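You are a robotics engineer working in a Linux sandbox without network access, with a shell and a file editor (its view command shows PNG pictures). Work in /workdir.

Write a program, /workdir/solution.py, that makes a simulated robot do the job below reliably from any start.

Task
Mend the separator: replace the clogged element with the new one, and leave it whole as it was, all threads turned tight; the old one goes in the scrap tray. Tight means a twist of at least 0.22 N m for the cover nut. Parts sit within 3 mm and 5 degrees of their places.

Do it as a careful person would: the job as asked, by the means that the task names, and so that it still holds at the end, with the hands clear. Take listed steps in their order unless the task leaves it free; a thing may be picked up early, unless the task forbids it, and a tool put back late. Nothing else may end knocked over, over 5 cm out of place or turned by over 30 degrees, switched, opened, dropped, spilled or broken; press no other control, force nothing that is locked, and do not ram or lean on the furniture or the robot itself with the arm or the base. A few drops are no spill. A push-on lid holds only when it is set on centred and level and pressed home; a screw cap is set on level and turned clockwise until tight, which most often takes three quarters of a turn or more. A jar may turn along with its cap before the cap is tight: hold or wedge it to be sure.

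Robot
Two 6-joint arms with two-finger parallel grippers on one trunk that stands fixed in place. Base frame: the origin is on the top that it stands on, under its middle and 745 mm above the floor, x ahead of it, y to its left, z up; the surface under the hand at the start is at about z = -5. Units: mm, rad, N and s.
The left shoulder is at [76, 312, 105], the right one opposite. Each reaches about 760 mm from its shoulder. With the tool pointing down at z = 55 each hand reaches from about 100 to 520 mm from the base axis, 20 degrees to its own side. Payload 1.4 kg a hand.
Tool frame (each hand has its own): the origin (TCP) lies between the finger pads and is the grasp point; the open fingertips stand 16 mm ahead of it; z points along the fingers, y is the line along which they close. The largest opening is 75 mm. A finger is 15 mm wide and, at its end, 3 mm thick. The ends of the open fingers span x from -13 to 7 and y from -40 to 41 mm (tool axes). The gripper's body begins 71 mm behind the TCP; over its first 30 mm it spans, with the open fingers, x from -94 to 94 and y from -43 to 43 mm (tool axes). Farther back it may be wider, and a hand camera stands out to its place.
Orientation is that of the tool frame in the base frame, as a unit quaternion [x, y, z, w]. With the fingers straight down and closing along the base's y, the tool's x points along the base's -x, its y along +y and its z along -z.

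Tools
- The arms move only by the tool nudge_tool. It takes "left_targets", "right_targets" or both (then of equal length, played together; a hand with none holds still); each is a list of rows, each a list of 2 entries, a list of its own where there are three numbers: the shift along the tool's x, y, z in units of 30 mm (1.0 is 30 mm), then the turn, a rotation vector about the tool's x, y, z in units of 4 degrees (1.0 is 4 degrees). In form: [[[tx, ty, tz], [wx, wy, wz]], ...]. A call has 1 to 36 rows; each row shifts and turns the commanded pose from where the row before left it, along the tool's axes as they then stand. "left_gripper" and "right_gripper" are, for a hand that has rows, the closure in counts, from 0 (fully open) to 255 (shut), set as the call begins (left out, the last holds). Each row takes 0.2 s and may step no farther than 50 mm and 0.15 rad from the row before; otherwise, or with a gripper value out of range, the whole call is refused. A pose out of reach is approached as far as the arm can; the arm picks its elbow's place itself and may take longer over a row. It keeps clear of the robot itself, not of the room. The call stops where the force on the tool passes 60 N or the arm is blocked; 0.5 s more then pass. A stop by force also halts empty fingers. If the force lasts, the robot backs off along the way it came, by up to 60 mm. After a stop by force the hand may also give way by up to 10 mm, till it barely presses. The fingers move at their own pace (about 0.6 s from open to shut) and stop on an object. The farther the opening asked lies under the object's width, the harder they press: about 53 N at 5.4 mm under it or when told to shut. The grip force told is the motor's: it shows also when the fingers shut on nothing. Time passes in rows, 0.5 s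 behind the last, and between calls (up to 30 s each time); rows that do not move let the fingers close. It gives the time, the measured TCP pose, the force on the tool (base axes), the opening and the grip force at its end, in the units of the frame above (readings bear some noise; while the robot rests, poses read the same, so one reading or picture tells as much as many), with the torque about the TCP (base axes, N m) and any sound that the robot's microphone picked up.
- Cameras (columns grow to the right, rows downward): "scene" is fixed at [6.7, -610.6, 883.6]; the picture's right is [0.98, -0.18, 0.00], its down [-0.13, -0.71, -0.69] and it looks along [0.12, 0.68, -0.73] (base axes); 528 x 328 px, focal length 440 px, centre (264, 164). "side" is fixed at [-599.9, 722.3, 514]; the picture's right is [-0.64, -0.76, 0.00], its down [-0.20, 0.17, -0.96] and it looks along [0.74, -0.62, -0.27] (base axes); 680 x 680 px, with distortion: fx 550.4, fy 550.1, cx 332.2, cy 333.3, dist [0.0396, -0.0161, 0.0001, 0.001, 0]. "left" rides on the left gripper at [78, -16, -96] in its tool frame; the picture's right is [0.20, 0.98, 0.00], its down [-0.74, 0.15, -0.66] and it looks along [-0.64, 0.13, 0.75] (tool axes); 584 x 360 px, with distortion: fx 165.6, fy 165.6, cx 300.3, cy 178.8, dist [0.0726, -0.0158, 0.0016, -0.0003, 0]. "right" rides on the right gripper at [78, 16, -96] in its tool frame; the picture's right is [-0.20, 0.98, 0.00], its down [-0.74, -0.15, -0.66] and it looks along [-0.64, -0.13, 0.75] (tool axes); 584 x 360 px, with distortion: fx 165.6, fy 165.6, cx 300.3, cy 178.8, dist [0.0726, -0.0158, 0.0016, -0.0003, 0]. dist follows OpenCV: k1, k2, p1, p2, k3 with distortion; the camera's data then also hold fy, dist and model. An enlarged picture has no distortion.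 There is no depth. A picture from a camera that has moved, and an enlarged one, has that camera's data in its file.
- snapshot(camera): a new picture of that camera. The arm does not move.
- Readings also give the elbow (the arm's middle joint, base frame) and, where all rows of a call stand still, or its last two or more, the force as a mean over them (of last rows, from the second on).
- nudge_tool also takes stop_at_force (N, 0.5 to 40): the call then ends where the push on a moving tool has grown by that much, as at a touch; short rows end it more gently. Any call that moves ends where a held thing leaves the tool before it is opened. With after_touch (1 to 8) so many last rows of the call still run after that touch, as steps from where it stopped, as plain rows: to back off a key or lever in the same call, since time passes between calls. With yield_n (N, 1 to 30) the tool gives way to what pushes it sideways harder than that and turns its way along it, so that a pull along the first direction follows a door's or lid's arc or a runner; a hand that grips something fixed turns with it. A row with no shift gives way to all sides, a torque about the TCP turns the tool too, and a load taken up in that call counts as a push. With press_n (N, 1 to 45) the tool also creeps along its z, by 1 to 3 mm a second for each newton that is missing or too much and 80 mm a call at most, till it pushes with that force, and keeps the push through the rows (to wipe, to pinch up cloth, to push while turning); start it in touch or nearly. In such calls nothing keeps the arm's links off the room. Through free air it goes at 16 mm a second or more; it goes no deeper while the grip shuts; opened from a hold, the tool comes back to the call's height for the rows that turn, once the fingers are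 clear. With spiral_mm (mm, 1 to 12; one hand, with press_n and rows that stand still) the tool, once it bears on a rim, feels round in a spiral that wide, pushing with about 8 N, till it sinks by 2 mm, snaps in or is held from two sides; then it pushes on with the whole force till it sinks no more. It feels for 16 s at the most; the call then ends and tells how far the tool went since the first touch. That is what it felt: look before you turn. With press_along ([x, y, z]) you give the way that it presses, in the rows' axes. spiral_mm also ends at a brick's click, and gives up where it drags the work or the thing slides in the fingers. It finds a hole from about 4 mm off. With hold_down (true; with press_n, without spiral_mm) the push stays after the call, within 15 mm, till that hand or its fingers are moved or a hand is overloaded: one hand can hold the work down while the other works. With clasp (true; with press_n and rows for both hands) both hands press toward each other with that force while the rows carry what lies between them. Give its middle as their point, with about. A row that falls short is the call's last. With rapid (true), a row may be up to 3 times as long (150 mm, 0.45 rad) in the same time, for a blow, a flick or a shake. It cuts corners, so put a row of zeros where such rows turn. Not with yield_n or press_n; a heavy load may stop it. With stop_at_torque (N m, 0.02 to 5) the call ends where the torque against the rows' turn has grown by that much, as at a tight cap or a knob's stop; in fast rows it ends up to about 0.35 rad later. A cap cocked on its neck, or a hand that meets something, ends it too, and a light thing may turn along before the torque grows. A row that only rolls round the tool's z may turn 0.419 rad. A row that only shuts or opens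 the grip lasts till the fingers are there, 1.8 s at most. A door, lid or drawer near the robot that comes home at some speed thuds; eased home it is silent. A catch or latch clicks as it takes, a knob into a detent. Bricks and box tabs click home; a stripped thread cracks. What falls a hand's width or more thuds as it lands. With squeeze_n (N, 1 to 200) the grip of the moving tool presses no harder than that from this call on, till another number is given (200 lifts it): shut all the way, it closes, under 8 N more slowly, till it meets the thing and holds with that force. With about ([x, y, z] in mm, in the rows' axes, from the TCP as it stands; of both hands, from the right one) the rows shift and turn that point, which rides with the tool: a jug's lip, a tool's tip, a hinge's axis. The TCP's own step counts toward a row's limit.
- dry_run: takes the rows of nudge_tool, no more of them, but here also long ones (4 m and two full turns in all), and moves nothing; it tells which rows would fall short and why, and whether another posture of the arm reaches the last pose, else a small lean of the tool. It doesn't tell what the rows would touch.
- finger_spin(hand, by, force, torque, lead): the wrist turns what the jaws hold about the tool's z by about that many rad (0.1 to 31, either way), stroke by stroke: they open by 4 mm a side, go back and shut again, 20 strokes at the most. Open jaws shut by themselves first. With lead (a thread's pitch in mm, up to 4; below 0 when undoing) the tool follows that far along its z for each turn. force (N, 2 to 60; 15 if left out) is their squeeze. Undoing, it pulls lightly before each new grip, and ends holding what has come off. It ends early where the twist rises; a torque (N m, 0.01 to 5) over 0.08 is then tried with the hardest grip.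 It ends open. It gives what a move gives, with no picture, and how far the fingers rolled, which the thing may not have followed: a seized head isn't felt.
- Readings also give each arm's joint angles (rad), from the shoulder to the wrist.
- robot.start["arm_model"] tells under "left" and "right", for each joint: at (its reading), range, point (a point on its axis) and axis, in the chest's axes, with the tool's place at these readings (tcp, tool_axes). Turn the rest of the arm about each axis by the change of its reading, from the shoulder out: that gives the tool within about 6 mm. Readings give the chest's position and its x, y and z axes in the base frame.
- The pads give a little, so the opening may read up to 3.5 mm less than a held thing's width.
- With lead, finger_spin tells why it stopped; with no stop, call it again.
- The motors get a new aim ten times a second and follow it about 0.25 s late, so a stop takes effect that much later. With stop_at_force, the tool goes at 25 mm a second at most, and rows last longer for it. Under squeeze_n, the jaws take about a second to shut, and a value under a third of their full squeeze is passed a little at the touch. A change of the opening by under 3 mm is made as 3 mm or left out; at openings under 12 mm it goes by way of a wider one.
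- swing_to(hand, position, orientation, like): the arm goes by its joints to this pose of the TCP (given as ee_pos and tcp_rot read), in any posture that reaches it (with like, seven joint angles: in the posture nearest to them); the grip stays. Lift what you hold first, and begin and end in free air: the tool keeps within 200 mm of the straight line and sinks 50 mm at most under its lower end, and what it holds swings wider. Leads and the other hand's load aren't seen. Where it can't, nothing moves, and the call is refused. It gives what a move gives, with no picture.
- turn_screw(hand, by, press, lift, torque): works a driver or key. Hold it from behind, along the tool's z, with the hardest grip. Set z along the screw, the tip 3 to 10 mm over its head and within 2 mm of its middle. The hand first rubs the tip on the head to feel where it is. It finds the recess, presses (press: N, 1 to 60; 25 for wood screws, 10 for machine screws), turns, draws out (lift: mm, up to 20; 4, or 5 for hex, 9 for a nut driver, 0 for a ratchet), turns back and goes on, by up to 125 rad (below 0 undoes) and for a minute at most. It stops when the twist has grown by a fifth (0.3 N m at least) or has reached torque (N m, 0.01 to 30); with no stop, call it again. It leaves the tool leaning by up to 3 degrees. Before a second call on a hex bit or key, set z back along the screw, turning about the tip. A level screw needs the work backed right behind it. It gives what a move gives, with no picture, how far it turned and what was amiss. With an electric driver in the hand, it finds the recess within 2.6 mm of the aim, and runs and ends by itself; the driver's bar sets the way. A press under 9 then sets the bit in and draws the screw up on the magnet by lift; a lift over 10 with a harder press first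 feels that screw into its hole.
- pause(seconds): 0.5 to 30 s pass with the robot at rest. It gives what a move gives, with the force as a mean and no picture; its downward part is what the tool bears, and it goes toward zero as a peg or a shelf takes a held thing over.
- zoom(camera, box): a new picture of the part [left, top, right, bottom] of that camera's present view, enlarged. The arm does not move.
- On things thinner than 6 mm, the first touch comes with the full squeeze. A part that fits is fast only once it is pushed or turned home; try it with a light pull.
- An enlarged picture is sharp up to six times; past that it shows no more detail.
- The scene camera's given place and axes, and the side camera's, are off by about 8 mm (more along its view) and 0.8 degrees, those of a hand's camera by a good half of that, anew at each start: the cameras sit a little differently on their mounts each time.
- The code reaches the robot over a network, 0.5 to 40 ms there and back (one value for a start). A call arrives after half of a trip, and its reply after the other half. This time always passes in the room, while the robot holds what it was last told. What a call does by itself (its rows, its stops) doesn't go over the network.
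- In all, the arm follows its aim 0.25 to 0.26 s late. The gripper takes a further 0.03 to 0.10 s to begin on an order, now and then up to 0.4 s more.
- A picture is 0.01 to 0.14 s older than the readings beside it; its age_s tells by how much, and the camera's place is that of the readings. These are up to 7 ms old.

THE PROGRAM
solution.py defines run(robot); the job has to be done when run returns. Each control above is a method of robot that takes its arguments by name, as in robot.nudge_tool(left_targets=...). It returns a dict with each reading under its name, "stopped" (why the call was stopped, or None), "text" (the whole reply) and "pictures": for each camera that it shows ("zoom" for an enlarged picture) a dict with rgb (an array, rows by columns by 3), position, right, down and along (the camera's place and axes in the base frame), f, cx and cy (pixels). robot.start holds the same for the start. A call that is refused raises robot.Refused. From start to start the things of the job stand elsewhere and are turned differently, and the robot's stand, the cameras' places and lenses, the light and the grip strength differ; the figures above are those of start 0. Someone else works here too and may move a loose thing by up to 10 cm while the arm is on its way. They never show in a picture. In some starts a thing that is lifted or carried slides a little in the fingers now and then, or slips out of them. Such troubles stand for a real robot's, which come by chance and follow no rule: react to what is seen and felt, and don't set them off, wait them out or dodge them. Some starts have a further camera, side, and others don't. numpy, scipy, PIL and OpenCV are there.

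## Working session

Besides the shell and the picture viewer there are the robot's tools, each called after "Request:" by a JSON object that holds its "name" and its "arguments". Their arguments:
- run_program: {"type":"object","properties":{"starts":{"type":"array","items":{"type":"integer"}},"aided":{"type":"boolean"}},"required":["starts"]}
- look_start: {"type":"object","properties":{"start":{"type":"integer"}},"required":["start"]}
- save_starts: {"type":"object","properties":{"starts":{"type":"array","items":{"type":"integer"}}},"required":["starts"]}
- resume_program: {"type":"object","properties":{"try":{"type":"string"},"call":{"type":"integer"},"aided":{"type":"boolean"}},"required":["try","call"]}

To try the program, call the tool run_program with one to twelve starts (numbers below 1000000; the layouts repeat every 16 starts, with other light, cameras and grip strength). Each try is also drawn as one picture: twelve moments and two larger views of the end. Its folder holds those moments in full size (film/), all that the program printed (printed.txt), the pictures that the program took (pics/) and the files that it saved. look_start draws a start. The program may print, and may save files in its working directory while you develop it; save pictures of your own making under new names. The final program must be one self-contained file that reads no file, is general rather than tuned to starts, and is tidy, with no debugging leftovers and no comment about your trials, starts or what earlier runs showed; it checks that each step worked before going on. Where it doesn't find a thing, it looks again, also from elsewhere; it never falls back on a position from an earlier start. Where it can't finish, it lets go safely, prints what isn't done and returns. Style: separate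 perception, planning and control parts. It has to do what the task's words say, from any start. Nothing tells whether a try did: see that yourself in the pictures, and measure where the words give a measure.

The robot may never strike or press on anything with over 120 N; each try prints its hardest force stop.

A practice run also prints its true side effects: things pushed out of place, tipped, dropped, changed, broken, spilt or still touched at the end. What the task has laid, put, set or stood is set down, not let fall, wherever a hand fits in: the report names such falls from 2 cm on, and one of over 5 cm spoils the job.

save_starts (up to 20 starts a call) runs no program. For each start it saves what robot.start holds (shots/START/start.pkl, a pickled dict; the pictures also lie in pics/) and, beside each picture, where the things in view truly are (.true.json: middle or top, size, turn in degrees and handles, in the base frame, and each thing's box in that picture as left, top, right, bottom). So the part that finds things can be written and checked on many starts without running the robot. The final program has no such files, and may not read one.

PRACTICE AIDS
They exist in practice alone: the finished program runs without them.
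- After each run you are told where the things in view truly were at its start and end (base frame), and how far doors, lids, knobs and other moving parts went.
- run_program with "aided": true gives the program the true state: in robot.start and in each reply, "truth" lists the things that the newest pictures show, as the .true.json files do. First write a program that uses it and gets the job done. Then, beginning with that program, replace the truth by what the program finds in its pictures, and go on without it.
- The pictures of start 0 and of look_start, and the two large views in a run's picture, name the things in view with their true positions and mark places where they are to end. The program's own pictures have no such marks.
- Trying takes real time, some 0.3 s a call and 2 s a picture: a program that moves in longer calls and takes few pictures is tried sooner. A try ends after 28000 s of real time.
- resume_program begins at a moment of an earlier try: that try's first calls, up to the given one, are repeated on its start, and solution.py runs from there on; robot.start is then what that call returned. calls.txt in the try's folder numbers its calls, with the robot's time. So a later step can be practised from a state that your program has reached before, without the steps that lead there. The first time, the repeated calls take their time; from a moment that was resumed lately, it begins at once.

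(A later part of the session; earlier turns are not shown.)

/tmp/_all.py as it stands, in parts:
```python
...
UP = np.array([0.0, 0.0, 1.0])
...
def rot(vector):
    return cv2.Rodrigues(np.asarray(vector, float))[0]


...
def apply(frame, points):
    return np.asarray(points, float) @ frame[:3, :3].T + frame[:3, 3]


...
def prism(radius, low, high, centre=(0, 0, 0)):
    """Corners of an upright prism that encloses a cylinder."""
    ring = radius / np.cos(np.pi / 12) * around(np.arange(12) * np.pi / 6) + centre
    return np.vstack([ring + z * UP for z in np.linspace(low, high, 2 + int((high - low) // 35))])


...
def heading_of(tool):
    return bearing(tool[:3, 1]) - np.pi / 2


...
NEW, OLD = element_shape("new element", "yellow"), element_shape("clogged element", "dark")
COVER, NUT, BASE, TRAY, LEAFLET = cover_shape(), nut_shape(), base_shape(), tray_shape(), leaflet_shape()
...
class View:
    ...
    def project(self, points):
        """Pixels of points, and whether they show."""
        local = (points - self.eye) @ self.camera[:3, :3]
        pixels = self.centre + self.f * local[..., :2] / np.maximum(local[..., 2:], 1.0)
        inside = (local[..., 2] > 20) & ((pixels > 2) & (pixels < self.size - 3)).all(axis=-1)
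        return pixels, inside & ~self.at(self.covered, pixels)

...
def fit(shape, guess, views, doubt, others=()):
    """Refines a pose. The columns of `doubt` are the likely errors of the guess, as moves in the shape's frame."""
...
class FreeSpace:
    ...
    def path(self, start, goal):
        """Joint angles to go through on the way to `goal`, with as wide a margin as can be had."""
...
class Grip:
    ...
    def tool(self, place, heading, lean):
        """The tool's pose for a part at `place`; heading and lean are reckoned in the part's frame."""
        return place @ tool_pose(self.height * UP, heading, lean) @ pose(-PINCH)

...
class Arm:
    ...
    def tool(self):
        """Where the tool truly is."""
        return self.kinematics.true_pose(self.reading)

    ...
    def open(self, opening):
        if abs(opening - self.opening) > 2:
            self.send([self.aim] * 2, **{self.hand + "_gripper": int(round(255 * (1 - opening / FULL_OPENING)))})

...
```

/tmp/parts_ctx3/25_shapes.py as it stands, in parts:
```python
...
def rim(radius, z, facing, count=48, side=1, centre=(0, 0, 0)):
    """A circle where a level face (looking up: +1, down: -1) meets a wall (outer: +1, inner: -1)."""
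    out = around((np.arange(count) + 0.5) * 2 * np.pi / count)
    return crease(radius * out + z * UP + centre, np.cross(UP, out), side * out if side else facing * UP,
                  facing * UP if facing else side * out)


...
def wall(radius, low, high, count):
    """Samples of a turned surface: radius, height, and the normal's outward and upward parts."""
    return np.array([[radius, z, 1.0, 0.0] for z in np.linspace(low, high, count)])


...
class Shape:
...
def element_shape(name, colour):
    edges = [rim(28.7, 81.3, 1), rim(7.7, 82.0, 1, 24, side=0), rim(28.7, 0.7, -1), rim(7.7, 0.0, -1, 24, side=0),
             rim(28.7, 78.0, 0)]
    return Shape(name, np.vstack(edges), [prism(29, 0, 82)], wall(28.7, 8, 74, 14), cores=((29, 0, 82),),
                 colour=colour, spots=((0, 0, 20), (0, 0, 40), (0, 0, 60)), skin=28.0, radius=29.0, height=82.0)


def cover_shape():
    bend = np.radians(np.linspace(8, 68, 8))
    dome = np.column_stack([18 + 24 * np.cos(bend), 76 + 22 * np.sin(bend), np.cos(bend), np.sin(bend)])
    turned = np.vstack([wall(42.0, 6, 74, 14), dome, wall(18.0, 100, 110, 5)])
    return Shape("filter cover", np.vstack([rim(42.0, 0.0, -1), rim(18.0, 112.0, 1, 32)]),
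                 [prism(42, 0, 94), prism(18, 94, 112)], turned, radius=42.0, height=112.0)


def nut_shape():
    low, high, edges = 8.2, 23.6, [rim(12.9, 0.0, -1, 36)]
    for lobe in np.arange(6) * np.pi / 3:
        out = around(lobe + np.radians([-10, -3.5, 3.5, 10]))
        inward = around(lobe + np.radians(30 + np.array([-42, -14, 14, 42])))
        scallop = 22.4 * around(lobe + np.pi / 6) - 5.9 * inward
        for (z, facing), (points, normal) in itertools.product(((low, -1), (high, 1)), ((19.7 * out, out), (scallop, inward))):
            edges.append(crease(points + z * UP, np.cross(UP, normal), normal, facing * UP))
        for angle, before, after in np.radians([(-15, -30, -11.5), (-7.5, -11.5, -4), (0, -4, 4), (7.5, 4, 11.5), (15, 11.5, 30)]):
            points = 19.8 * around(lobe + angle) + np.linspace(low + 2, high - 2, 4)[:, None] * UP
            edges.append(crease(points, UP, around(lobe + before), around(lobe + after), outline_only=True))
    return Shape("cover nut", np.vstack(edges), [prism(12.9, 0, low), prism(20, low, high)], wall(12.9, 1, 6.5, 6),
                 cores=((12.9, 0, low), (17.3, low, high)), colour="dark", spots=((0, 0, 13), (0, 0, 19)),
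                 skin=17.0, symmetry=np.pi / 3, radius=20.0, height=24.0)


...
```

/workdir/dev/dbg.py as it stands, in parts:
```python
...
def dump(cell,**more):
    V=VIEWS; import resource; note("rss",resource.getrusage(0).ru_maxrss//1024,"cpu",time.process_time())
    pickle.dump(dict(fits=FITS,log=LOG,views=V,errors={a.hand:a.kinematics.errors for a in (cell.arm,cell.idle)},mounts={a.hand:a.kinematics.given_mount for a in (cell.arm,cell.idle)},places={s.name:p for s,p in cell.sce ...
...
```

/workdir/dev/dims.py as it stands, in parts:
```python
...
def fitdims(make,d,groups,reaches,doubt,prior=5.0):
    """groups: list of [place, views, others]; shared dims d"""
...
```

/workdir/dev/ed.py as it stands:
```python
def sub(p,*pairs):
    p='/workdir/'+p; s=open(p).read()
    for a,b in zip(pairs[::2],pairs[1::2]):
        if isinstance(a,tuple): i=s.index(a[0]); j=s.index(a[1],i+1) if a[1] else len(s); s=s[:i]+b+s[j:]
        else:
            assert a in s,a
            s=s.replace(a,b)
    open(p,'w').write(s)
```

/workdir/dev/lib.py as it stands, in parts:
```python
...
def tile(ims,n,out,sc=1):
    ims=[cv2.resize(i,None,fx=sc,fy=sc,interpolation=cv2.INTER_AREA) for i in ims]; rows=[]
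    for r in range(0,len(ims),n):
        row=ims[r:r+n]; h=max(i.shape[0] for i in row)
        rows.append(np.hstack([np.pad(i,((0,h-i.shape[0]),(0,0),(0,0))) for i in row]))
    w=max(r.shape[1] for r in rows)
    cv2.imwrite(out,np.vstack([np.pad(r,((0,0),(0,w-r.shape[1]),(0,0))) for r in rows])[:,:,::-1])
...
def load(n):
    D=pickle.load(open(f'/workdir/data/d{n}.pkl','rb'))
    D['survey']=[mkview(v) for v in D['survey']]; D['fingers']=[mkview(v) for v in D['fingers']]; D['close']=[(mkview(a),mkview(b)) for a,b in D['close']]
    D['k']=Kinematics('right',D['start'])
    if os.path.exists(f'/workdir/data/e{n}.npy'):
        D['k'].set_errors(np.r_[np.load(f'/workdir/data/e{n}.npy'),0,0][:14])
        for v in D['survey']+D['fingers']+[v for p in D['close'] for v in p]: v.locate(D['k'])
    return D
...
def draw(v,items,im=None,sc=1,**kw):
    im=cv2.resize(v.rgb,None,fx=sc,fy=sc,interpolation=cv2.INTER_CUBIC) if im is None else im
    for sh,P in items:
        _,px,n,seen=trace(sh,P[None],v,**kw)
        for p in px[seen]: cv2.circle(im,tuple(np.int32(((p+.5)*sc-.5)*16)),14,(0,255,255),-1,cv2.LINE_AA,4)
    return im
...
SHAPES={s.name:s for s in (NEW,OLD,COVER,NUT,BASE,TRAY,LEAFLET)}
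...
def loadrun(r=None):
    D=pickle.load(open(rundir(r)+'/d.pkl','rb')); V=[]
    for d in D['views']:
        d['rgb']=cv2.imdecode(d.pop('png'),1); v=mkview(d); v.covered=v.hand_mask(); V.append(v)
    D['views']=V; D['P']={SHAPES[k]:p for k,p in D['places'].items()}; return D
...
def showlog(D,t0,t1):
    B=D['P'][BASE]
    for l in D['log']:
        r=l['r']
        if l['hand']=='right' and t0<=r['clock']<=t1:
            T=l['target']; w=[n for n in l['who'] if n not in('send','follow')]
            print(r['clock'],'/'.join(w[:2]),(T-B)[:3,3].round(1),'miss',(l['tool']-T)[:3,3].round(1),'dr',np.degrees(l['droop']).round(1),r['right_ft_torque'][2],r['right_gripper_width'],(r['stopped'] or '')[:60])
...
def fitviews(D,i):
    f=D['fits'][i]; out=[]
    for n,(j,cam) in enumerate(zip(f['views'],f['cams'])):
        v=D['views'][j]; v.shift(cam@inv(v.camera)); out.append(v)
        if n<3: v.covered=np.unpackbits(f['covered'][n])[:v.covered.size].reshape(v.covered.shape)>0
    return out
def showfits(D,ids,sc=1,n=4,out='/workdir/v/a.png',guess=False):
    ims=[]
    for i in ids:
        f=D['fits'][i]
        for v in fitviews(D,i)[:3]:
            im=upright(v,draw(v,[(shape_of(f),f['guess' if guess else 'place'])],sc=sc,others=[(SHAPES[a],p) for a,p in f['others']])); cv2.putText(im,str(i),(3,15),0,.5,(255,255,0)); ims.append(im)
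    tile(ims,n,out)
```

View /workdir/v/a.png

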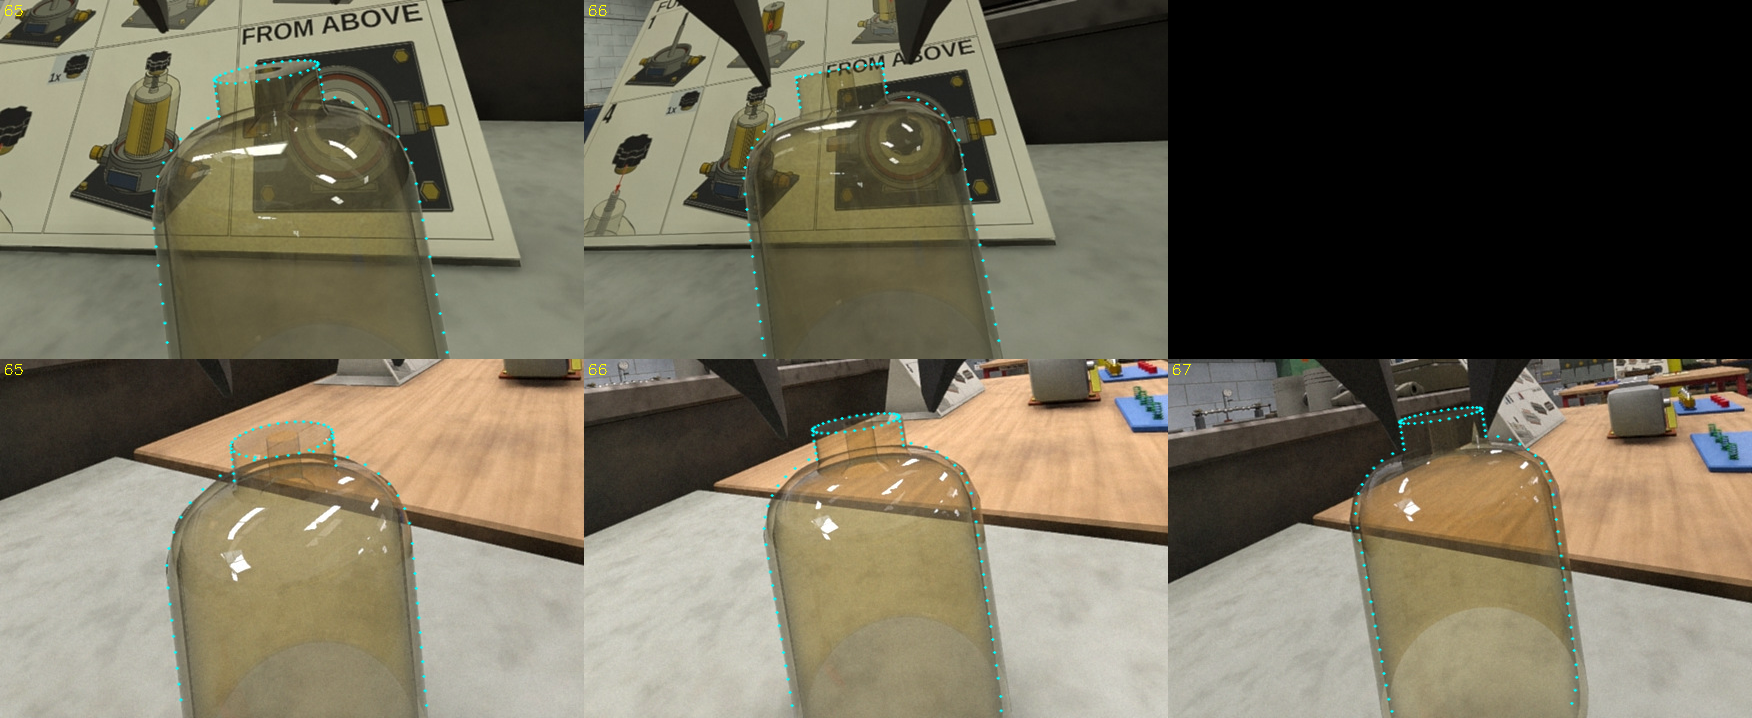

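```bash
cd /workdir/dev && cat >> lib.py <<'E'
def truth_of(v,name):
    t=[t for t in (v.truth or []) if t['name']==name]
    return t[0] if t else None
def showerr(D,name,i0=0,i1=999):
    B=D['P'][BASE][:3,3]; T0=next(truth_of(v,'filter cover') for v in D['views'] if truth_of(v,'filter cover')); TB=np.r_[T0['centre'][:2],T0['foot_top_z'][0]-43]
    for i,f in enumerate(D['fits']):
        if f['shape']==name and i0<=i<=i1 and len(f['views'])==1:
            v=D['views'][f['views'][0]]; t=truth_of(v,name); R=rot(-heading_of(v.tool)*UP); m=apply(f['place'],SHAPES[name].height/2*UP)-B
            print(i,D['log'][v.log]['r']['clock'],'est',(R@m).round(1),'tilt',np.degrees(R@f['place'][:3,2])[:2].round(1),'true',t and (R@(t['centre']-TB)).round(1),t and t['tilt'],'s%.2f'%f['score'],'lean%d'%np.degrees(np.arccos(-v.tool[2,2])))
E
cat > t31.py <<'E'
from lib import *
ims=[]
for r,t0,t1 in (('021_start104',483,545),('021_start108',455,585)):
    D=loadrun(r); showlog(D,t0,t1); showerr(D,'new element',64)
    n=len(D['fits']); showfits(D,range(n-4,n),out=f'/workdir/v/{r[-1]}.png'); ims.append(cv2.imread(f'/workdir/v/{r[-1]}.png')[:,:,::-1])
tile(ims,1,'/workdir/v/a.png',.8)
E
python t31.py | cut -c1-150
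```

```text
483.9 glide/enter [ -1.8  -1.9 237. ] miss [0.4 0.1 0.1] dr [ 0.3 -0.  -0.3 -0.5  0.2  0.2] 0.02 57.5 
484.6 glide/enter [ -1.6  -1.6 234.3] miss [-0.6  0.8  0.2] dr [ 0.3 -0.1 -0.3 -0.5  0.3  0.3] 0.13 57.5 
485.3 glide/enter [ -1.5  -1.3 231.6] miss [-0.8  0.  -0. ] dr [ 0.1 -0.1 -0.2 -0.6  0.1  0.3] 0.02 57.5 
486.1 glide/enter [ -1.3  -1.1 228.9] miss [-0.3 -0.5 -0.3] dr [ 0.1 -0.1 -0.2 -0.5  0.1  0.1] -0.04 57.5 
487.0 glide/enter [ -1.2  -0.8 226.3] miss [-0.2  0.7 -0.4] dr [ 0.1 -0.  -0.3 -0.5  0.1  0.1] -0.16 57.5 
487.9 glide/enter [ -1.   -0.6 223.6] miss [0.4 0.1 0. ] dr [ 0.1 -0.  -0.4 -0.4  0.2  0.1] 0.1 57.5 
488.9 glide/lower [ -1.   -0.6 214.9] miss [-0.4 -0.7 -0.6] dr [ 0.1  0.  -0.4 -0.3  0.2  0.2] 0.01 57.5 
489.6 glide/lower [ -0.9  -0.6 206.2] miss [-0.6 -0.7  0.1] dr [ 0.1 -0.  -0.4 -0.4  0.2  0.2] 0.03 57.5 
490.4 glide/lower [ -0.8  -0.6 197.5] miss [ 0.1 -0.   0.1] dr [ 0.   0.  -0.4 -0.6  0.1  0.3] 0.02 57.5 
491.1 glide/lower [ -0.8  -0.6 188.8] miss [0.8 1.1 1.4] dr [-0.  -0.1 -0.3 -0.6  0.1  0.2] -0.12 57.5 
491.8 glide/lower [ -0.7  -0.6 180.1] miss [-0.2 -0.   9. ] dr [ 0.   0.  -0.3 -0.5  0.1  0.2] 0.09 57.5 
64 487.9 est [ -0.    0.4 202.1] tilt [-0.1  0.3] true [ -0.5   0.9 202. ] 1 s0.61 lean32
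455.4 glide/lower [ -2.1  -5.6 181.9] miss [0.8 0.6 0.5] dr [-0.1 -0.1 -0.3 -0.7 -0.3  0. ] -0.05 57.2 
456.1 glide/lower [ -2.   -5.6 173.2] miss [0.4 1.  3.5] dr [-0.  -0.1 -0.5 -0.3 -0.2  0.1] -0.02 57.2 
456.9 glide/lower [ -1.9  -5.6 164.5] miss [-0.5  2.1 -0.2] dr [-0.   0.  -0.3 -0.4 -0.3  0.1] 0.12 57.2 
457.6 glide/lower [ -1.8  -5.7 155.8] miss [1.  1.9 0.6] dr [-0.1 -0.1 -0.2 -0.2 -0.3  0. ] -0.02 57.2 
458.4 glide/lower [ -1.8  -5.7 147.1] miss [0.9 1.8 3.4] dr [-0.1 -0.2 -0.2  0.1 -0.3  0. ] 0.02 57.2 
459.1 glide/lower [ -1.7  -5.8 138.4] miss [1.3 2.4 2.9] dr [-0.1 -0.2 -0.1  0.3 -0.3  0. ] -0.03 57.2 
459.8 glide/lower [ -1.6  -5.8 129.7] miss [0.5 2.7 2.8] dr [-0.  -0.2  0.   0.6 -0.3  0. ] 0.07 57.2 
460.5 glide/lower [ -1.5  -5.9 121. ] miss [1.  2.8 4.8] dr [-0.1 -0.1 -0.   1.  -0.3 -0. ] -0.01 57.2 
461.3 glide/lower [ -1.4  -5.9 112.2] miss [0.8 2.7 2.9] dr [-0.   0.   0.   1.5 -0.3 -0.1] -0.02 57.2 
462.0 glide/lower [ -1.3  -6.  103.5] miss [0.5 2.8 2.3] dr [-0.   0.   0.   1.9 -0.2 -0.1] 0.03 57.2 
462.7 glide/lower [ -1.4  -6.  101.1] miss [-0.6  3.1  2.9] dr [ 0.  -0.   0.2  2.1 -0.1 -0. ] 0.08 57.2 
463.5 glide/lower [-1.4 -6.  98.7] miss [0.9 2.6 4. ] dr [-0.1 -0.   0.3  2.4 -0.1 -0.1] -0.01 57.2 
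464.2 glide/lower [-1.4 -6.  96.4] miss [0.6 2.7 6.1] dr [-0.1  0.   0.4  2.6 -0.1 -0.1] -0.01 57.2 
```

View /workdir/v/a.png

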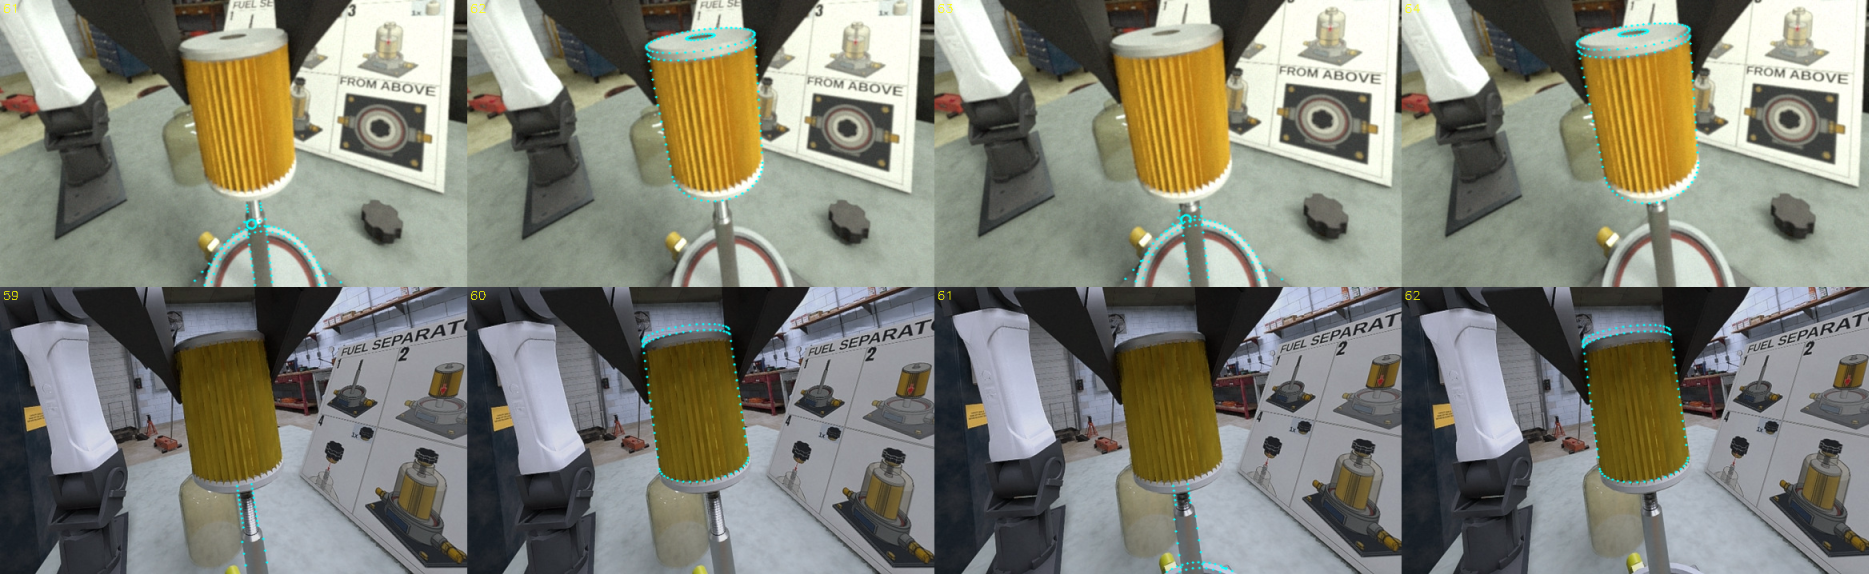

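```bash
cd /workdir/dev && cat > t31.py <<'E'
from lib import *
ims=[]
for r,ids in (('021_start115',(65,44)),('021_start107',(44,45))):
    D=loadrun(r)
    for i in ids:
        while D['fits'][i]['shape']!='filter cover': i+=1
        v=fitviews(D,i)[0]; px=v.project(apply(D['fits'][i]['place'],56*UP))[0]; x=int(np.clip(px[0]-140,0,584-280)); ims.append(cv2.resize(v.rgb[:,x:x+280],None,fx=1.7,fy=1.7,interpolation=cv2.INTER_CUBIC))
tile(ims,4,'/workdir/v/a.png')
E
python t31.py; cat dims.py
```

```text
from lib import *
def fitdims(make,d,groups,reaches,doubt,prior=5.0):
    """groups: list of [place, views, others]; shared dims d"""
    d=np.array(d,float); d0=d.copy(); m=len(d)
    for reach in reaches:
        sh=make(d); shs=[make(d+1e-3*e) for e in np.eye(m)]
        N=np.eye(m+6*len(groups))*0; p=np.zeros(len(N)); N[:m,:m]=np.eye(m)/np.square(prior); p[:m]=(d0-d)/np.square(prior); E=[]
        for g,(P,V,oth) in enumerate(groups):
            idx=np.r_[np.arange(m),m+6*g+np.arange(6)]; N[idx[m:],idx[m:]]+=np.power(doubt,-2.)
            for v in V:
                pts,px,nr,seen=(a[0] for a in trace(sh,P[None],v,oth))
                if seen.sum()<6: continue
                sc=v.f/np.median((pts-v.eye)@v.camera[:3,2]); off,st=edges_near(v,px[seen],nr[seen],max(reach*sc,2))
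                loc=apply(inv(P),pts)
                J=[(trace(s,P[None],v)[1][0]-px)/1e-3 for s in shs]+[(v.project(apply(P@small_pose(e),loc))[0]-px)/1e-4 for e in 1e-4*np.eye(6)]
                J=(np.array(J)*nr).sum(2)[:,seen]; no=np.hypot(.7,.25*reach*sc); w=st*no**2/(no**2+.5*off**2)**2
                N[np.ix_(idx,idx)]+=(J*w)@J.T; p[idx]+=J@(w*off); E+=list(np.abs(off[st>.3])/sc)
        x=np.linalg.solve(N,p); d+=x[:m]
        for g,G in enumerate(groups): G[0]=G[0]@small_pose(x[m+6*g:m+6*g+6])
        print(reach,d,np.median(E).round(2),flush=True)
    return d
def moved(e,s): e=e.copy(); e[:,:3]+=s; return e
```

View /workdir/v/a.png

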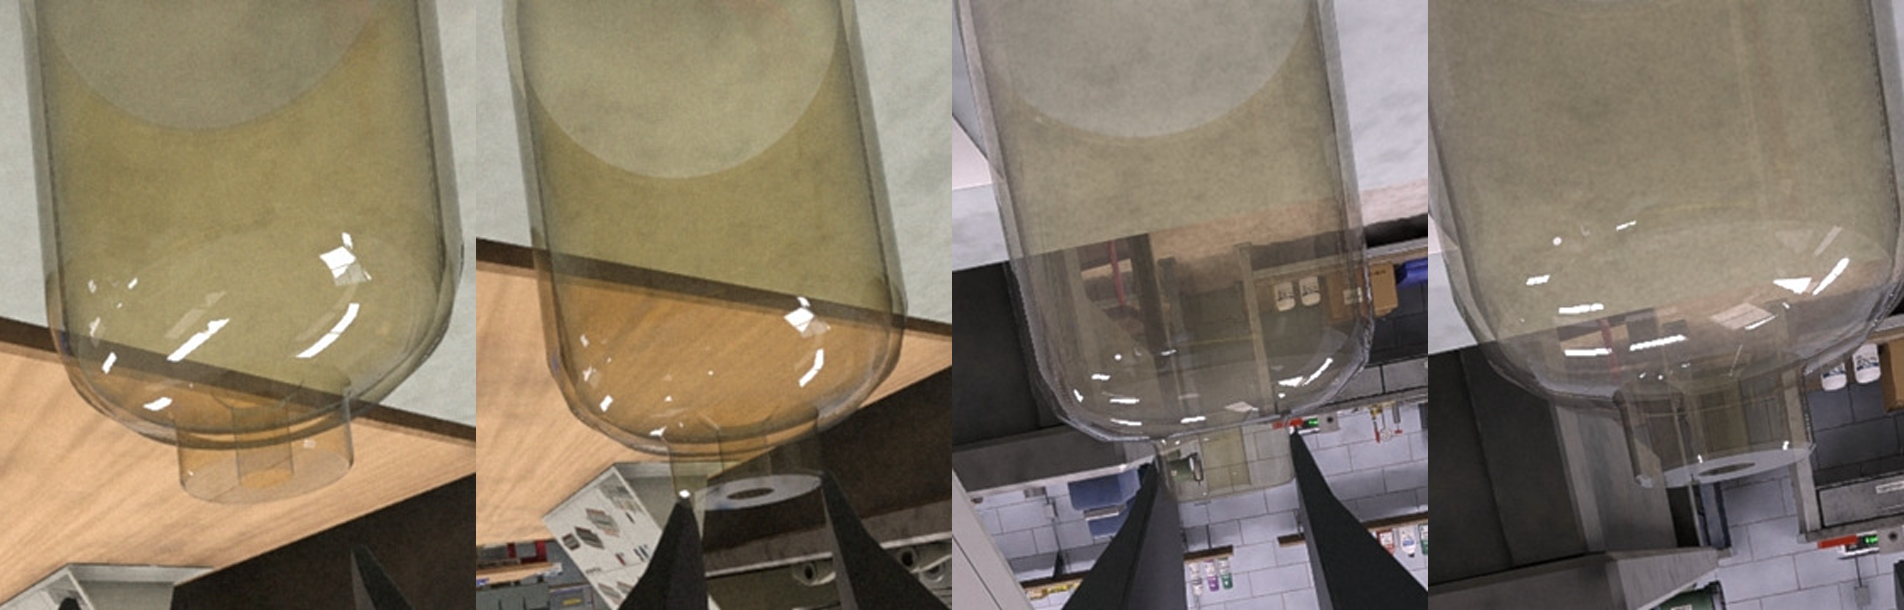

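```bash
cd /workdir/dev && cat > _e.py <<'E'
from ed import sub
sub('parts/25_shapes.py',("def cover_shape","def nut_shape"),'''def cover_shape():
    bend = np.radians(np.linspace(8, 68, 8))
    turned = [wall(18.0, 100, 110, 6), wall(5.8, 99, 110, 5)]
    for inward in (0, 3):
        dome = [18 + (24 - inward) * np.cos(bend), 76 + (22 - inward) * np.sin(bend), np.cos(bend), np.sin(bend)]
        turned += [np.column_stack(dome), wall(42 - inward, 6, 74, 13)]
    edges = [rim(39.0, 0.0, -1, side=-1), rim(42.0, 0.0, -1), rim(18.0, 112.0, 1, 32)]
    return Shape("filter cover", np.vstack(edges), [prism(42, 0, 94), prism(18, 94, 112)], np.vstack(turned),
                 radius=42.0, height=112.0)


''',"             rim(28.7, 78.0, 0)]","             rim(28.7, 78.0, 0), rim(27.5, 4.0, 0)]")
E
python _e.py; cat > t32.py <<'E'
from dims import *
from multiprocessing import Pool
name=sys.argv[1]
def work(r):
    D=loadrun(os.path.basename(r)); G=[]
    B=D['P'][BASE][:3,3]; T0=next(truth_of(v,'filter cover') for v in D['views'] if truth_of(v,'filter cover')); TB=np.r_[T0['centre'][:2],T0['foot_top_z'][0]-43]
    out=[]
    for i,f in enumerate(D['fits']):
        if f['shape']==name and len(f['views'])==1:
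            V=fitviews(D,i); v=V[0]; oth=[(SHAPES[a],p) for a,p in f['others']]; s=fit(SHAPES[name],f['guess'],V,f['doubt']*1.5,oth); G.append([s.place,V,oth]); t=truth_of(v,name)
            R=rot(-heading_of(v.tool)*UP); e=[R@(apply(p,SHAPES[name].height/2*UP)-B-t['centre']+TB) for p in (f['place'],s.place)]; v.edge_maps={}
            out.append('%d:%.0f,%.0f>%.1f,%.1f(%d)'%(i,e[0][0],e[0][2],e[1][0],e[1][2],100*s.score))
    return r[-3:]+' '+' '.join(out),G
G=[]
for s,g in Pool(2).imap(work,sorted(glob.glob('/workdir/runs/021*'))): print(s); G+=g
pickle.dump(G,open('/tmp/G.pkl','wb'))
E
python t32.py "filter cover"; cat > t33.py <<'E'
from dims import *
G=pickle.load(open('/tmp/G.pkl','rb'))[::2]
def make(d):
    bend = np.radians(np.linspace(8, 68, 8))
    turned = [wall(d[0], 100, 110, 6), wall(d[1], 99, 110, 5)]
    for r,a,b,z in ((42,d[2],d[3],d[4]),(d[5],d[6],d[7],d[8])):
        dome = [r-a + a * np.cos(bend), z + b * np.sin(bend), np.cos(bend), np.sin(bend)]
        turned += [np.column_stack(dome), wall(r, 6, 74, 13)]
    edges = [rim(d[9], 0.0, -1, side=-1), rim(42.0, 0.0, -1), rim(d[0], 112.0, 1, 32)]
    return Shape("c", np.vstack(edges), [], np.vstack(turned))
fitdims(make,[18,5.8,24,22,76,39,21,19,76,39],G,[1.2,1,.8,.6,.6],np.array([3,3,3,.02,.02,.02]))
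E
python t33.py
```

```text
100 37:-0,-1>-0.1,-0.5(47) 39:-0,0>-0.3,0.1(48) 41:0,1>-0.2,1.5(50) 42:1,1>0.8,0.8(52) 43:0,-1>0.4,-1.4(41) 67:1,-0>1.0,-0.3(49) 68:2,0>1.0,-0.1(53) 69:2,1>1.5,0.9(48) 71:0,1>-0.1,1.1(53) 73:1,1>-0.7,1.1(56) 75:1,0>0.2,0.3(52) 77:3,1>0.7,0.6(56) 79:-2,1>-2.1,1.0(51) 81:0,0>0.1,0.2(58) 83:2,-2>2.3,-0.7(55) 85:4,0>1.3,0.1(54) 87:0,-0>-0.1,-0.1(57) 89:0,0>0.3,0.4(52)
102 39:0,-0>0.2,0.0(51) 41:-0,-0>-0.1,0.3(52) 43:0,1>0.1,0.8(55) 44:1,-4>2.0,-3.6(39) 45:-0,-4>-0.1,-3.6(42) 69:-0,-3>-0.7,-3.2(41) 70:5,-2>-0.7,-2.1(38) 71:6,-3>1.5,-3.1(39) 73:1,0>1.2,1.9(47) 75:0,-1>0.4,-0.5(49) 77:0,2>0.3,0.2(49) 79:-0,0>-0.5,0.2(49) 81:1,-1>1.4,-2.7(47) 83:1,-1>0.9,-1.1(55) 85:1,-2>1.7,-0.8(50) 87:0,-0>0.2,-0.4(55)
104 37:0,-1>0.4,-0.2(44) 39:-0,-1>-0.2,-0.5(43) 41:1,1>1.1,1.0(43) 42:1,-1>1.8,-1.9(43) 43:1,-2>-0.0,-2.0(40)
107 39:0,-0>0.2,-0.2(42) 41:1,-1>0.2,-1.2(43) 43:-1,-1>-0.4,1.4(40) 44:3,-2>3.0,-1.8(48) 45:2,-2>1.3,-2.1(44) 69:1,-3>0.7,-3.0(46) 70:1,-3>0.6,-3.1(44) 71:1,-3>0.7,-3.1(55) 73:0,-0>0.3,-0.1(46) 75:2,-1>1.8,-1.0(41) 77:1,-2>1.1,-1.5(44) 79:1,-1>1.3,-1.2(45) 81:1,-1>1.4,-1.0(43) 83:1,-1>1.1,-0.5(51) 85:0,-2>0.1,-1.8(41)
108 35:0,-0>0.3,-0.2(51) 37:1,-1>0.6,-0.3(50) 39:2,-0>1.5,-0.1(59) 40:1,-3>0.7,-3.0(57) 41:-0,-4>-0.7,-4.4(48)
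110 43:1,-0>0.6,-0.6(47) 45:0,0>0.0,0.4(40) 47:1,-1>0.6,-0.3(45) 48:1,0>1.1,0.4(54) 49:11,-1>1.0,0.6(47)
111 39:1,-1>0.7,-0.7(41) 41:0,0>0.1,-0.1(46) 43:2,1>1.9,1.0(52) 44:7,-0>3.1,1.1(48) 45:13,-1>2.4,-0.0(49) 65:2,-0>1.8,-0.2(48) 66:2,1>1.5,0.9(55) 67:2,1>1.5,1.0(52) 69:2,2>2.1,1.4(49) 71:2,-1>2.0,-1.2(43) 73:1,-4>1.5,-2.6(47) 75:2,-2>2.0,-1.7(49) 77:1,-1>1.0,-0.9(47) 79:0,-0>0.1,-0.8(41)
112 39:-0,1>-0.1,0.6(49) 41:-0,0>-0.2,-1.1(45) 43:0,0>0.3,0.3(55) 44:0,-0>-1.1,-0.3(47) 45:3,-1>-1.7,-0.5(37) 65:-1,-0>-1.1,-0.0(41) 66:-1,-0>-1.3,-0.3(41)
114 39:0,-0>0.3,-0.2(48) 41:-0,-0>-0.3,0.3(47) 43:0,0>-0.3,-0.2(46) 44:1,-1>0.6,-0.2(59) 45:0,-1>0.1,-0.9(56)
115 39:1,-0>0.3,-0.0(51) 41:0,0>0.1,0.3(45) 43:2,-1>2.0,-0.6(53) 44:1,1>0.5,1.5(54) 45:1,1>0.1,0.9(42) 65:0,2>0.5,1.8(49) 66:5,0>0.0,0.7(44) 67:9,1>0.6,2.5(55)
1.2 [17.93  5.86 24.07 21.43 76.17 39.05 19.63 19.53 75.12 39.04] 0.16
1 [17.9   5.89 23.77 20.87 76.3  39.07 18.45 19.74 74.59 39.05] 0.13
0.8 [17.88  5.9  23.51 20.48 76.37 39.07 17.37 19.79 74.23 39.05] 0.13
0.6 [17.87  5.9  23.4  20.25 76.41 39.07 16.69 19.78 74.03 39.05] 0.13
0.6 [17.85  5.9  23.48 20.13 76.45 39.07 16.3  19.78 73.91 39.05] 0.12
```

```bash
cd /workdir/dev && cat > _e.py <<'E'
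from ed import sub
sub('parts/25_shapes.py',("    turned = [wall(18.0","    return Shape(\"filter"),'''    turned = [wall(17.9, 100, 110, 6), wall(5.9, 99, 110, 5)]
    for radius, rounding, shoulder in ((42.0, 23.5, 76.5), (39.1, 16.5, 74.0)):
        dome = [radius - rounding * (1 - np.cos(bend)), shoulder + 20 * np.sin(bend), np.cos(bend), np.sin(bend)]
        turned += [np.column_stack(dome), wall(radius, 6, 74, 13)]
    edges = [rim(39.1, 0.0, -1, side=-1), rim(42.0, 0.0, -1), rim(17.9, 112.0, 1, 32)]
''')
E
python _e.py; python t32.py "new element" | cut -c1-260; cat > t33.py <<'E'
from dims import *
G=pickle.load(open('/tmp/G.pkl','rb'))
def make(d):
    edges = [rim(d[0], 41+d[1], 1), rim(7.7, 82.0, 1, 24, side=0), rim(d[0], 41-d[1], -1), rim(7.7, 0.0, -1, 24, side=0), rim(d[2], d[3], 0), rim(d[4], d[5], 0)]
    return Shape('e', np.vstack(edges), [], wall(d[6], 8, 74, 14), cores=((28, 0, 82),))
fitdims(make,[28.7,40.3,28.7,78,27.5,4,28.7],G,[1.2,1,.8,.6,.6],np.array([3,3,3,.02,.02,.02]),np.array([.01,1,1,1,1,1,1]))
E
python t33.py|tail -1; cat > t31.py <<'E'
from lib import *
for r in ('111','100','102','107'):
    D=loadrun('021_start'+r); print(r,[(round(l['r']['right_ft_torque'][2],2),(l['r']['stopped'] or '')[:18]) if l['r']['stopped'] else l['r']['right_ft_torque'][2] for l in D['log'] if 'tighten' in l['who'] and 'arc' in l['who']])
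    print([ (round(f['place'][2,3]-D['P'][BASE][2,3],1).item()) for f in D['fits'] if f['shape']=='cover nut'][-9:])
print([l['r']['text'] for l in D['log'] if l['r']['stopped']][0][:300])
E
python t31.py
```

```text
100 52:-1,-0>-1.1,0.0(69) 53:-2,0>-1.7,0.3(58) 54:1,3>0.6,2.8(54) 56:3,2>2.7,2.2(57) 58:5,2>5.1,2.2(57) 60:2,3>1.6,3.0(56) 62:2,2>2.4,2.1(59) 64:2,2>1.6,2.4(58) 66:0,-0>0.0,-0.3(48)
102 54:1,1>0.2,1.8(69) 55:1,1>1.1,1.6(53) 56:0,2>0.3,1.6(56) 58:4,-1>4.1,-1.0(63) 60:0,-0>0.4,-0.2(63) 62:1,0>3.7,-0.2(63) 64:1,0>1.0,0.1(63) 66:1,-0>0.7,-0.4(63) 68:0,0>0.4,0.0(65)
104 52:0,0>0.7,0.5(64) 53:2,1>1.7,0.9(55) 54:1,1>1.3,1.3(53) 56:3,-0>1.9,-0.3(57) 58:1,-0>0.5,-0.1(60) 60:3,-0>2.9,-0.1(57) 62:0,1>3.3,0.2(57) 64:0,0>0.4,0.1(59)
107 54:-3,1>-2.9,1.4(67) 55:-1,1>-1.4,1.4(51) 56:-1,1>1.3,3.2(55) 58:4,1>1.4,-0.3(53) 60:1,2>4.5,1.7(57) 62:5,2>5.0,2.3(60) 64:4,3>4.1,2.7(56) 66:5,3>4.8,2.7(60) 68:-1,-1>-0.6,-1.0(58)
108 50:1,1>0.5,1.3(63) 51:2,1>2.3,0.8(60) 52:2,2>2.0,1.2(55) 54:2,0>4.8,4.6(46) 56:2,0>4.5,4.7(46) 58:4,4>3.7,4.0(47) 60:4,4>3.9,4.4(48) 62:3,5>3.3,5.2(48)
110 58:-10,-1>-11.0,-0.7(0) 59:-13,-9>13.6,3.3(24)
111 54:-0,0>0.5,-0.5(63) 55:2,-0>2.0,-0.2(50) 56:1,-0>3.5,-0.2(52) 58:2,0>0.1,0.3(60) 60:3,-0>2.9,-0.2(59) 62:0,1>0.2,0.5(62) 64:0,-0>0.2,-0.5(59)
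112 54:1,2>-0.1,2.0(59) 55:3,2>2.6,1.6(58) 56:2,0>2.4,0.5(51) 58:1,1>0.9,0.7(49) 60:1,0>0.7,0.1(46) 62:-0,0>2.6,4.8(45) 64:-1,-0>-0.6,-0.4(51)
114 54:62,1>64.9,1.2(2) 55:67,0>36.4,-0.5(5)
115 54:-1,2>-0.8,1.7(64) 55:1,1>0.8,1.4(57) 56:1,0>0.7,-0.0(54) 58:3,-1>2.9,-0.9(48) 60:2,-1>2.4,-1.4(49) 62:4,2>4.5,2.3(44) 64:-1,-0>-0.4,-0.4(53)
0.6 [28.72 40.03 28.84 77.87 27.89  3.67 28.61] 0.19
111 [0.11, 0.11, 0.11, 0.06, 0.1, 0.1, 0.03, 0.04, 0.08, (-0.07, 'stopped in row 9 ('), -0.04, -0.02, 0.08, 0.1, 0.08, 0.06, 0.12, 0.13, 0.06, 0.04, 0.02, 0.04, 0.04, 0.05, 0.09, 0.15, 0.1, 0.03, 0.06, 0.03, 0.09, 0.07, 0.11, -0.02, 0.05, 0.05, 0.04, 0.06, 0.05, 0.05, -0.01, 0.06, 0.06, -0.01, 0.07, 0.11, 0.0, 0.01, 0.05, 0.02, 0.06, 0.0, 0.15, 0.06, 0.12, 0.06, 0.07, -0.01, 0.07, 0.09, 0.04, 0.06, 0.1, 0.04, 0.05, 0.04, 0.12, 0.08, 0.1, 0.06, 0.03, 0.05, 0.04, 0.02, 0.06, 0.11, 0.03, 0.04, 0.07, -0.02, 0.04, 0.04]
[198.8, 176.5, 164.1, 164.3, 162.0, 159.8, 159.8, 160.0, 158.2]
100 [0.08, 0.08, 0.14, 0.14, 0.18, 0.11, 0.12, 0.16, 0.11, 0.07, 0.11, 0.12, 0.06, 0.1, 0.18, 0.09, 0.14, (-0.08, 'stopped in row 4 ('), 0.09, 0.1, 0.31, 0.26, 0.19, 0.43, 0.6, 0.57]
[176.7, 165.1, 164.7, 162.5, 159.9, 157.4, 155.8, 155.5, 155.4]
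102 [0.17, 0.16, 0.09, 0.1, 0.13, 0.15, 0.12, 0.14, 0.13, 0.08, 0.08, 0.16, 0.17, 0.19, 0.11, 0.07, 0.13, 0.13, 0.18, 0.16, (0.06, 'stopped in row 3 ('), 0.21, 0.3, 0.38, 0.47, 0.5, 0.45, 0.55, 0.44, 0.68]
[164.7, 164.2, 162.9, 160.1, 157.8, 155.6, 155.1, 155.4, 155.3]
107 [0.11, 0.07, 0.13, 0.11, 0.11, 0.1, 0.13, 0.05, -0.09, 0.11, 0.14, 0.15, 0.12, 0.13, 0.11, 0.09, -0.03, 0.09, 0.13, 0.07, (-0.15, 'stopped in row 11 '), 0.19, 0.12, 0.35, 0.31, 0.49, 0.34, 0.63, 0.1, 0.34, 0.21, 0.21, 0.49, 0.41, 0.33, 0.65]
[163.7, 163.8, 162.0, 159.7, 157.5, 155.3, 154.8, 154.4, 154.6]
clock: 926.8
left_ee_pos: [215.9, 541.5, 313.9]
left_tcp_rot: [-0.451, 0.829, 0.157, 0.291]
left_wrist_force: [-0.3, 0.2, 0.1]
left_ft_torque: [0.02, -0.01, -0.01]
left_gripper_width: 75.0
left_grasp_force: 0.0
left_joint angles: [-1.0, -0.154, 0.0, 1.26, 1.361, 1.567, -0.002]
left_elbow: [49.1, 283
```

```bash
cd /workdir/dev && cat > t31.py <<'E'
from lib import *
ims=[]
for r,i in (('108',54),('104',62),('107',62),('100',58)):
    D=loadrun('021_start'+r); f=D['fits'][i]; V=fitviews(D,i); v=V[0]; oth=[(SHAPES[a],p) for a,p in f['others']]; s=fit(NEW,f['guess'],V,f['doubt']*1.5,oth)
    px=v.project(apply(s.place,41*UP))[0]; sc=2.5; im=draw(v,[(NEW,s.place)],sc=sc); x,y=np.int32(px*sc); ims.append(im[max(y-380,0):y+330,x-230:x+230][::-1,::-1])
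tile(ims,4,'/workdir/v/a.png')
E
python t31.py
```

```text
(no output)
```

View /workdir/v/a.png

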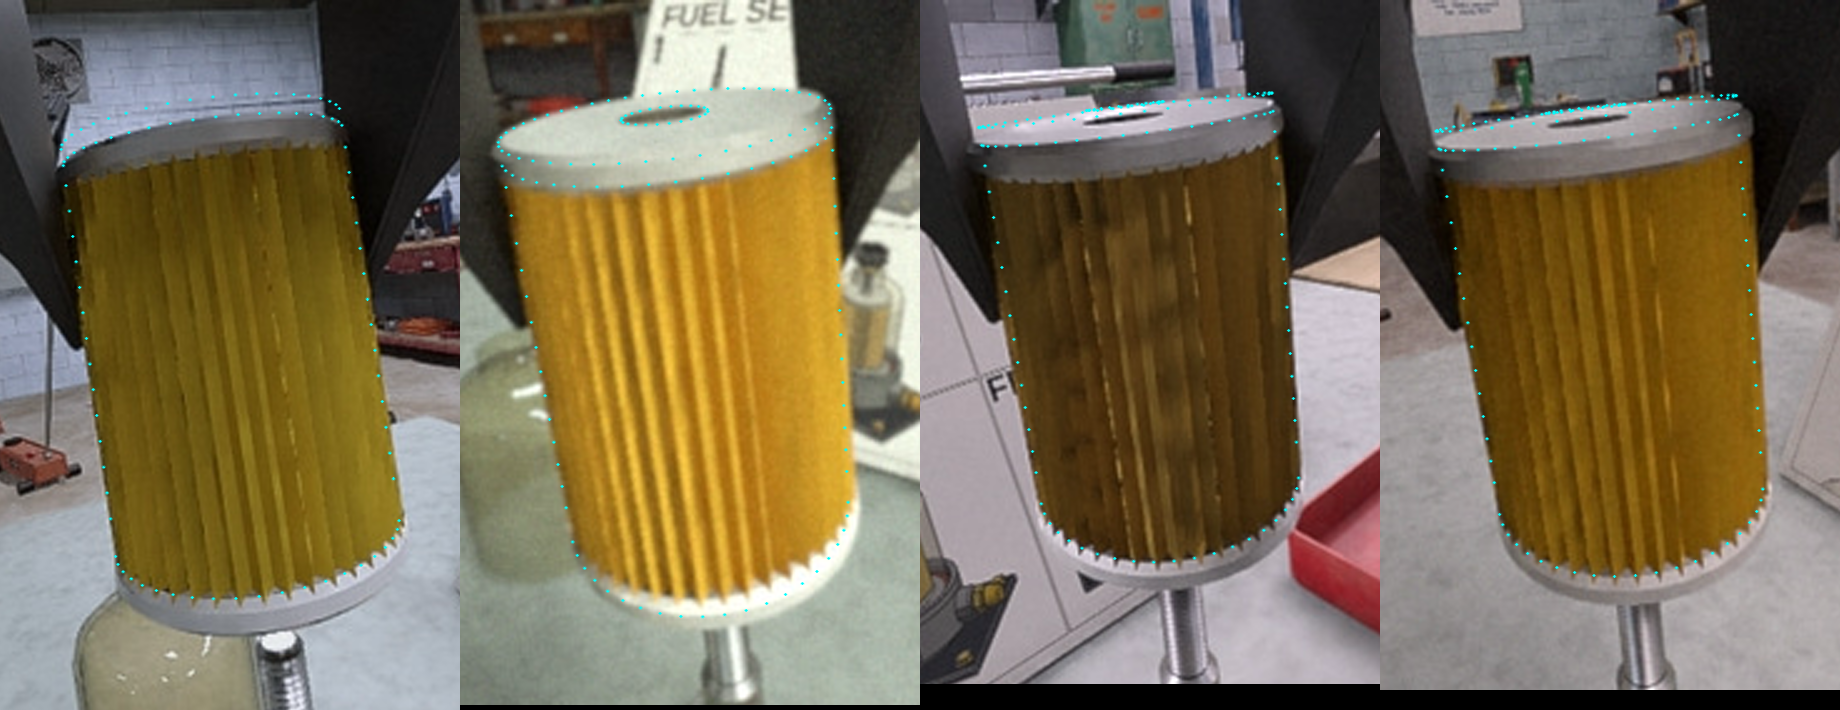

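```bash
cd /workdir/dev && cat > _e.py <<'E'
from ed import sub
sub('parts/25_shapes.py',("    edges = [rim(28.7, 81.3","                 colour=colour"),'''    edges = [rim(28.7, 81.3, 1), rim(7.7, 82.0, 1, 24, side=0), rim(28.7, 0.7, -1), rim(7.7, 0.0, -1, 24, side=0),
             rim(28.7, 78.0, 0), rim(26.3, 4.0, 0)]
    return Shape(name, np.vstack(edges), [prism(29, 0, 82)], wall(28.2, 8, 74, 14), cores=((29, 0, 4), (26, 0, 82), (29, 78, 82)),
''')
E
python _e.py; python t32.py "new element" | cut -c1-260; sed -i 's/cores=((28, 0, 82),)/cores=((28,0,3),(25,0,82),(28,79,82))/; s/27.5,4,28.7/26.3,4,28.2/; s/np.array(\[.01,1,1/np.array([1,.01,1/' t33.py; python t33.py|tail -2; python t31.py
```

```text
100 52:-1,-0>-1.5,0.5(65) 53:-2,0>-4.4,0.7(55) 54:1,3>-2.3,3.0(54) 56:3,2>-0.1,2.3(57) 58:5,2>-0.8,0.4(58) 60:2,3>-1.2,3.1(54) 62:2,2>-0.3,2.2(57) 64:2,2>-1.2,2.5(55) 66:0,-0>-1.6,0.6(51)
102 54:1,1>-0.6,2.3(66) 55:1,1>-1.9,2.1(61) 56:0,2>0.1,1.7(55) 58:4,-1>1.2,-0.6(60) 60:0,-0>0.4,-0.1(62) 62:1,0>0.7,0.2(62) 64:1,0>0.9,0.2(61) 66:1,-0>0.5,-0.3(62) 68:0,0>-0.5,0.7(67)
104 52:0,0>0.4,0.9(62) 53:2,1>1.5,1.1(54) 54:1,1>0.9,1.5(52) 56:3,-0>0.2,-0.0(59) 58:1,-0>0.3,0.0(62) 60:3,-0>0.4,0.3(58) 62:0,1>-0.0,0.7(59) 64:0,0>0.1,0.2(61)
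107 54:-3,1>-3.3,1.7(66) 55:-1,1>-1.6,1.6(52) 56:-1,1>-1.6,3.4(55) 58:4,1>-1.1,-0.0(53) 60:1,2>4.9,-4.1(53) 62:5,2>-1.5,2.3(57) 64:4,3>-2.1,2.7(56) 66:5,3>-1.8,2.8(55) 68:-1,-1>-1.9,-0.4(60)
108 50:1,1>-1.1,1.9(66) 51:2,1>1.8,1.3(57) 52:2,2>1.7,1.4(47) 54:2,0>-0.3,2.5(44) 56:2,0>-0.9,2.9(42) 58:4,4>-1.7,2.3(45) 60:4,4>1.9,0.5(44) 62:3,5>-1.7,3.0(45)
110 58:-10,-1>-9.0,-0.9(0) 59:-13,-9>-26.5,-2.5(17)
111 54:-0,0>0.8,-0.1(61) 55:2,-0>-0.7,0.1(50) 56:1,-0>1.0,0.0(55) 58:2,0>-0.1,0.4(58) 60:3,-0>0.0,0.2(60) 62:0,1>0.1,0.6(61) 64:0,-0>-0.8,0.3(62)
112 54:1,2>-0.6,2.3(61) 55:3,2>2.7,1.6(54) 56:2,0>2.2,0.8(41) 58:1,1>-1.7,3.1(43) 60:1,0>1.0,0.3(41) 62:-0,0>0.6,0.7(46) 64:-1,-0>-2.3,0.4(51)
114 54:62,1>63.5,2.0(3) 55:67,0>34.6,3.3(5)
115 54:-1,2>-2.4,2.3(68) 55:1,1>1.0,1.4(55) 56:1,0>0.1,0.3(46) 58:3,-1>2.3,-0.7(44) 60:2,-1>3.1,-1.5(46) 62:4,2>4.0,2.5(42) 64:-1,-0>-2.1,0.1(54)
0.6 [29.01 40.28 29.02 78.1  27.34  5.08 28.58] 0.19
0.6 [29.06 40.28 29.07 78.1  27.47  5.22 28.62] 0.18
```

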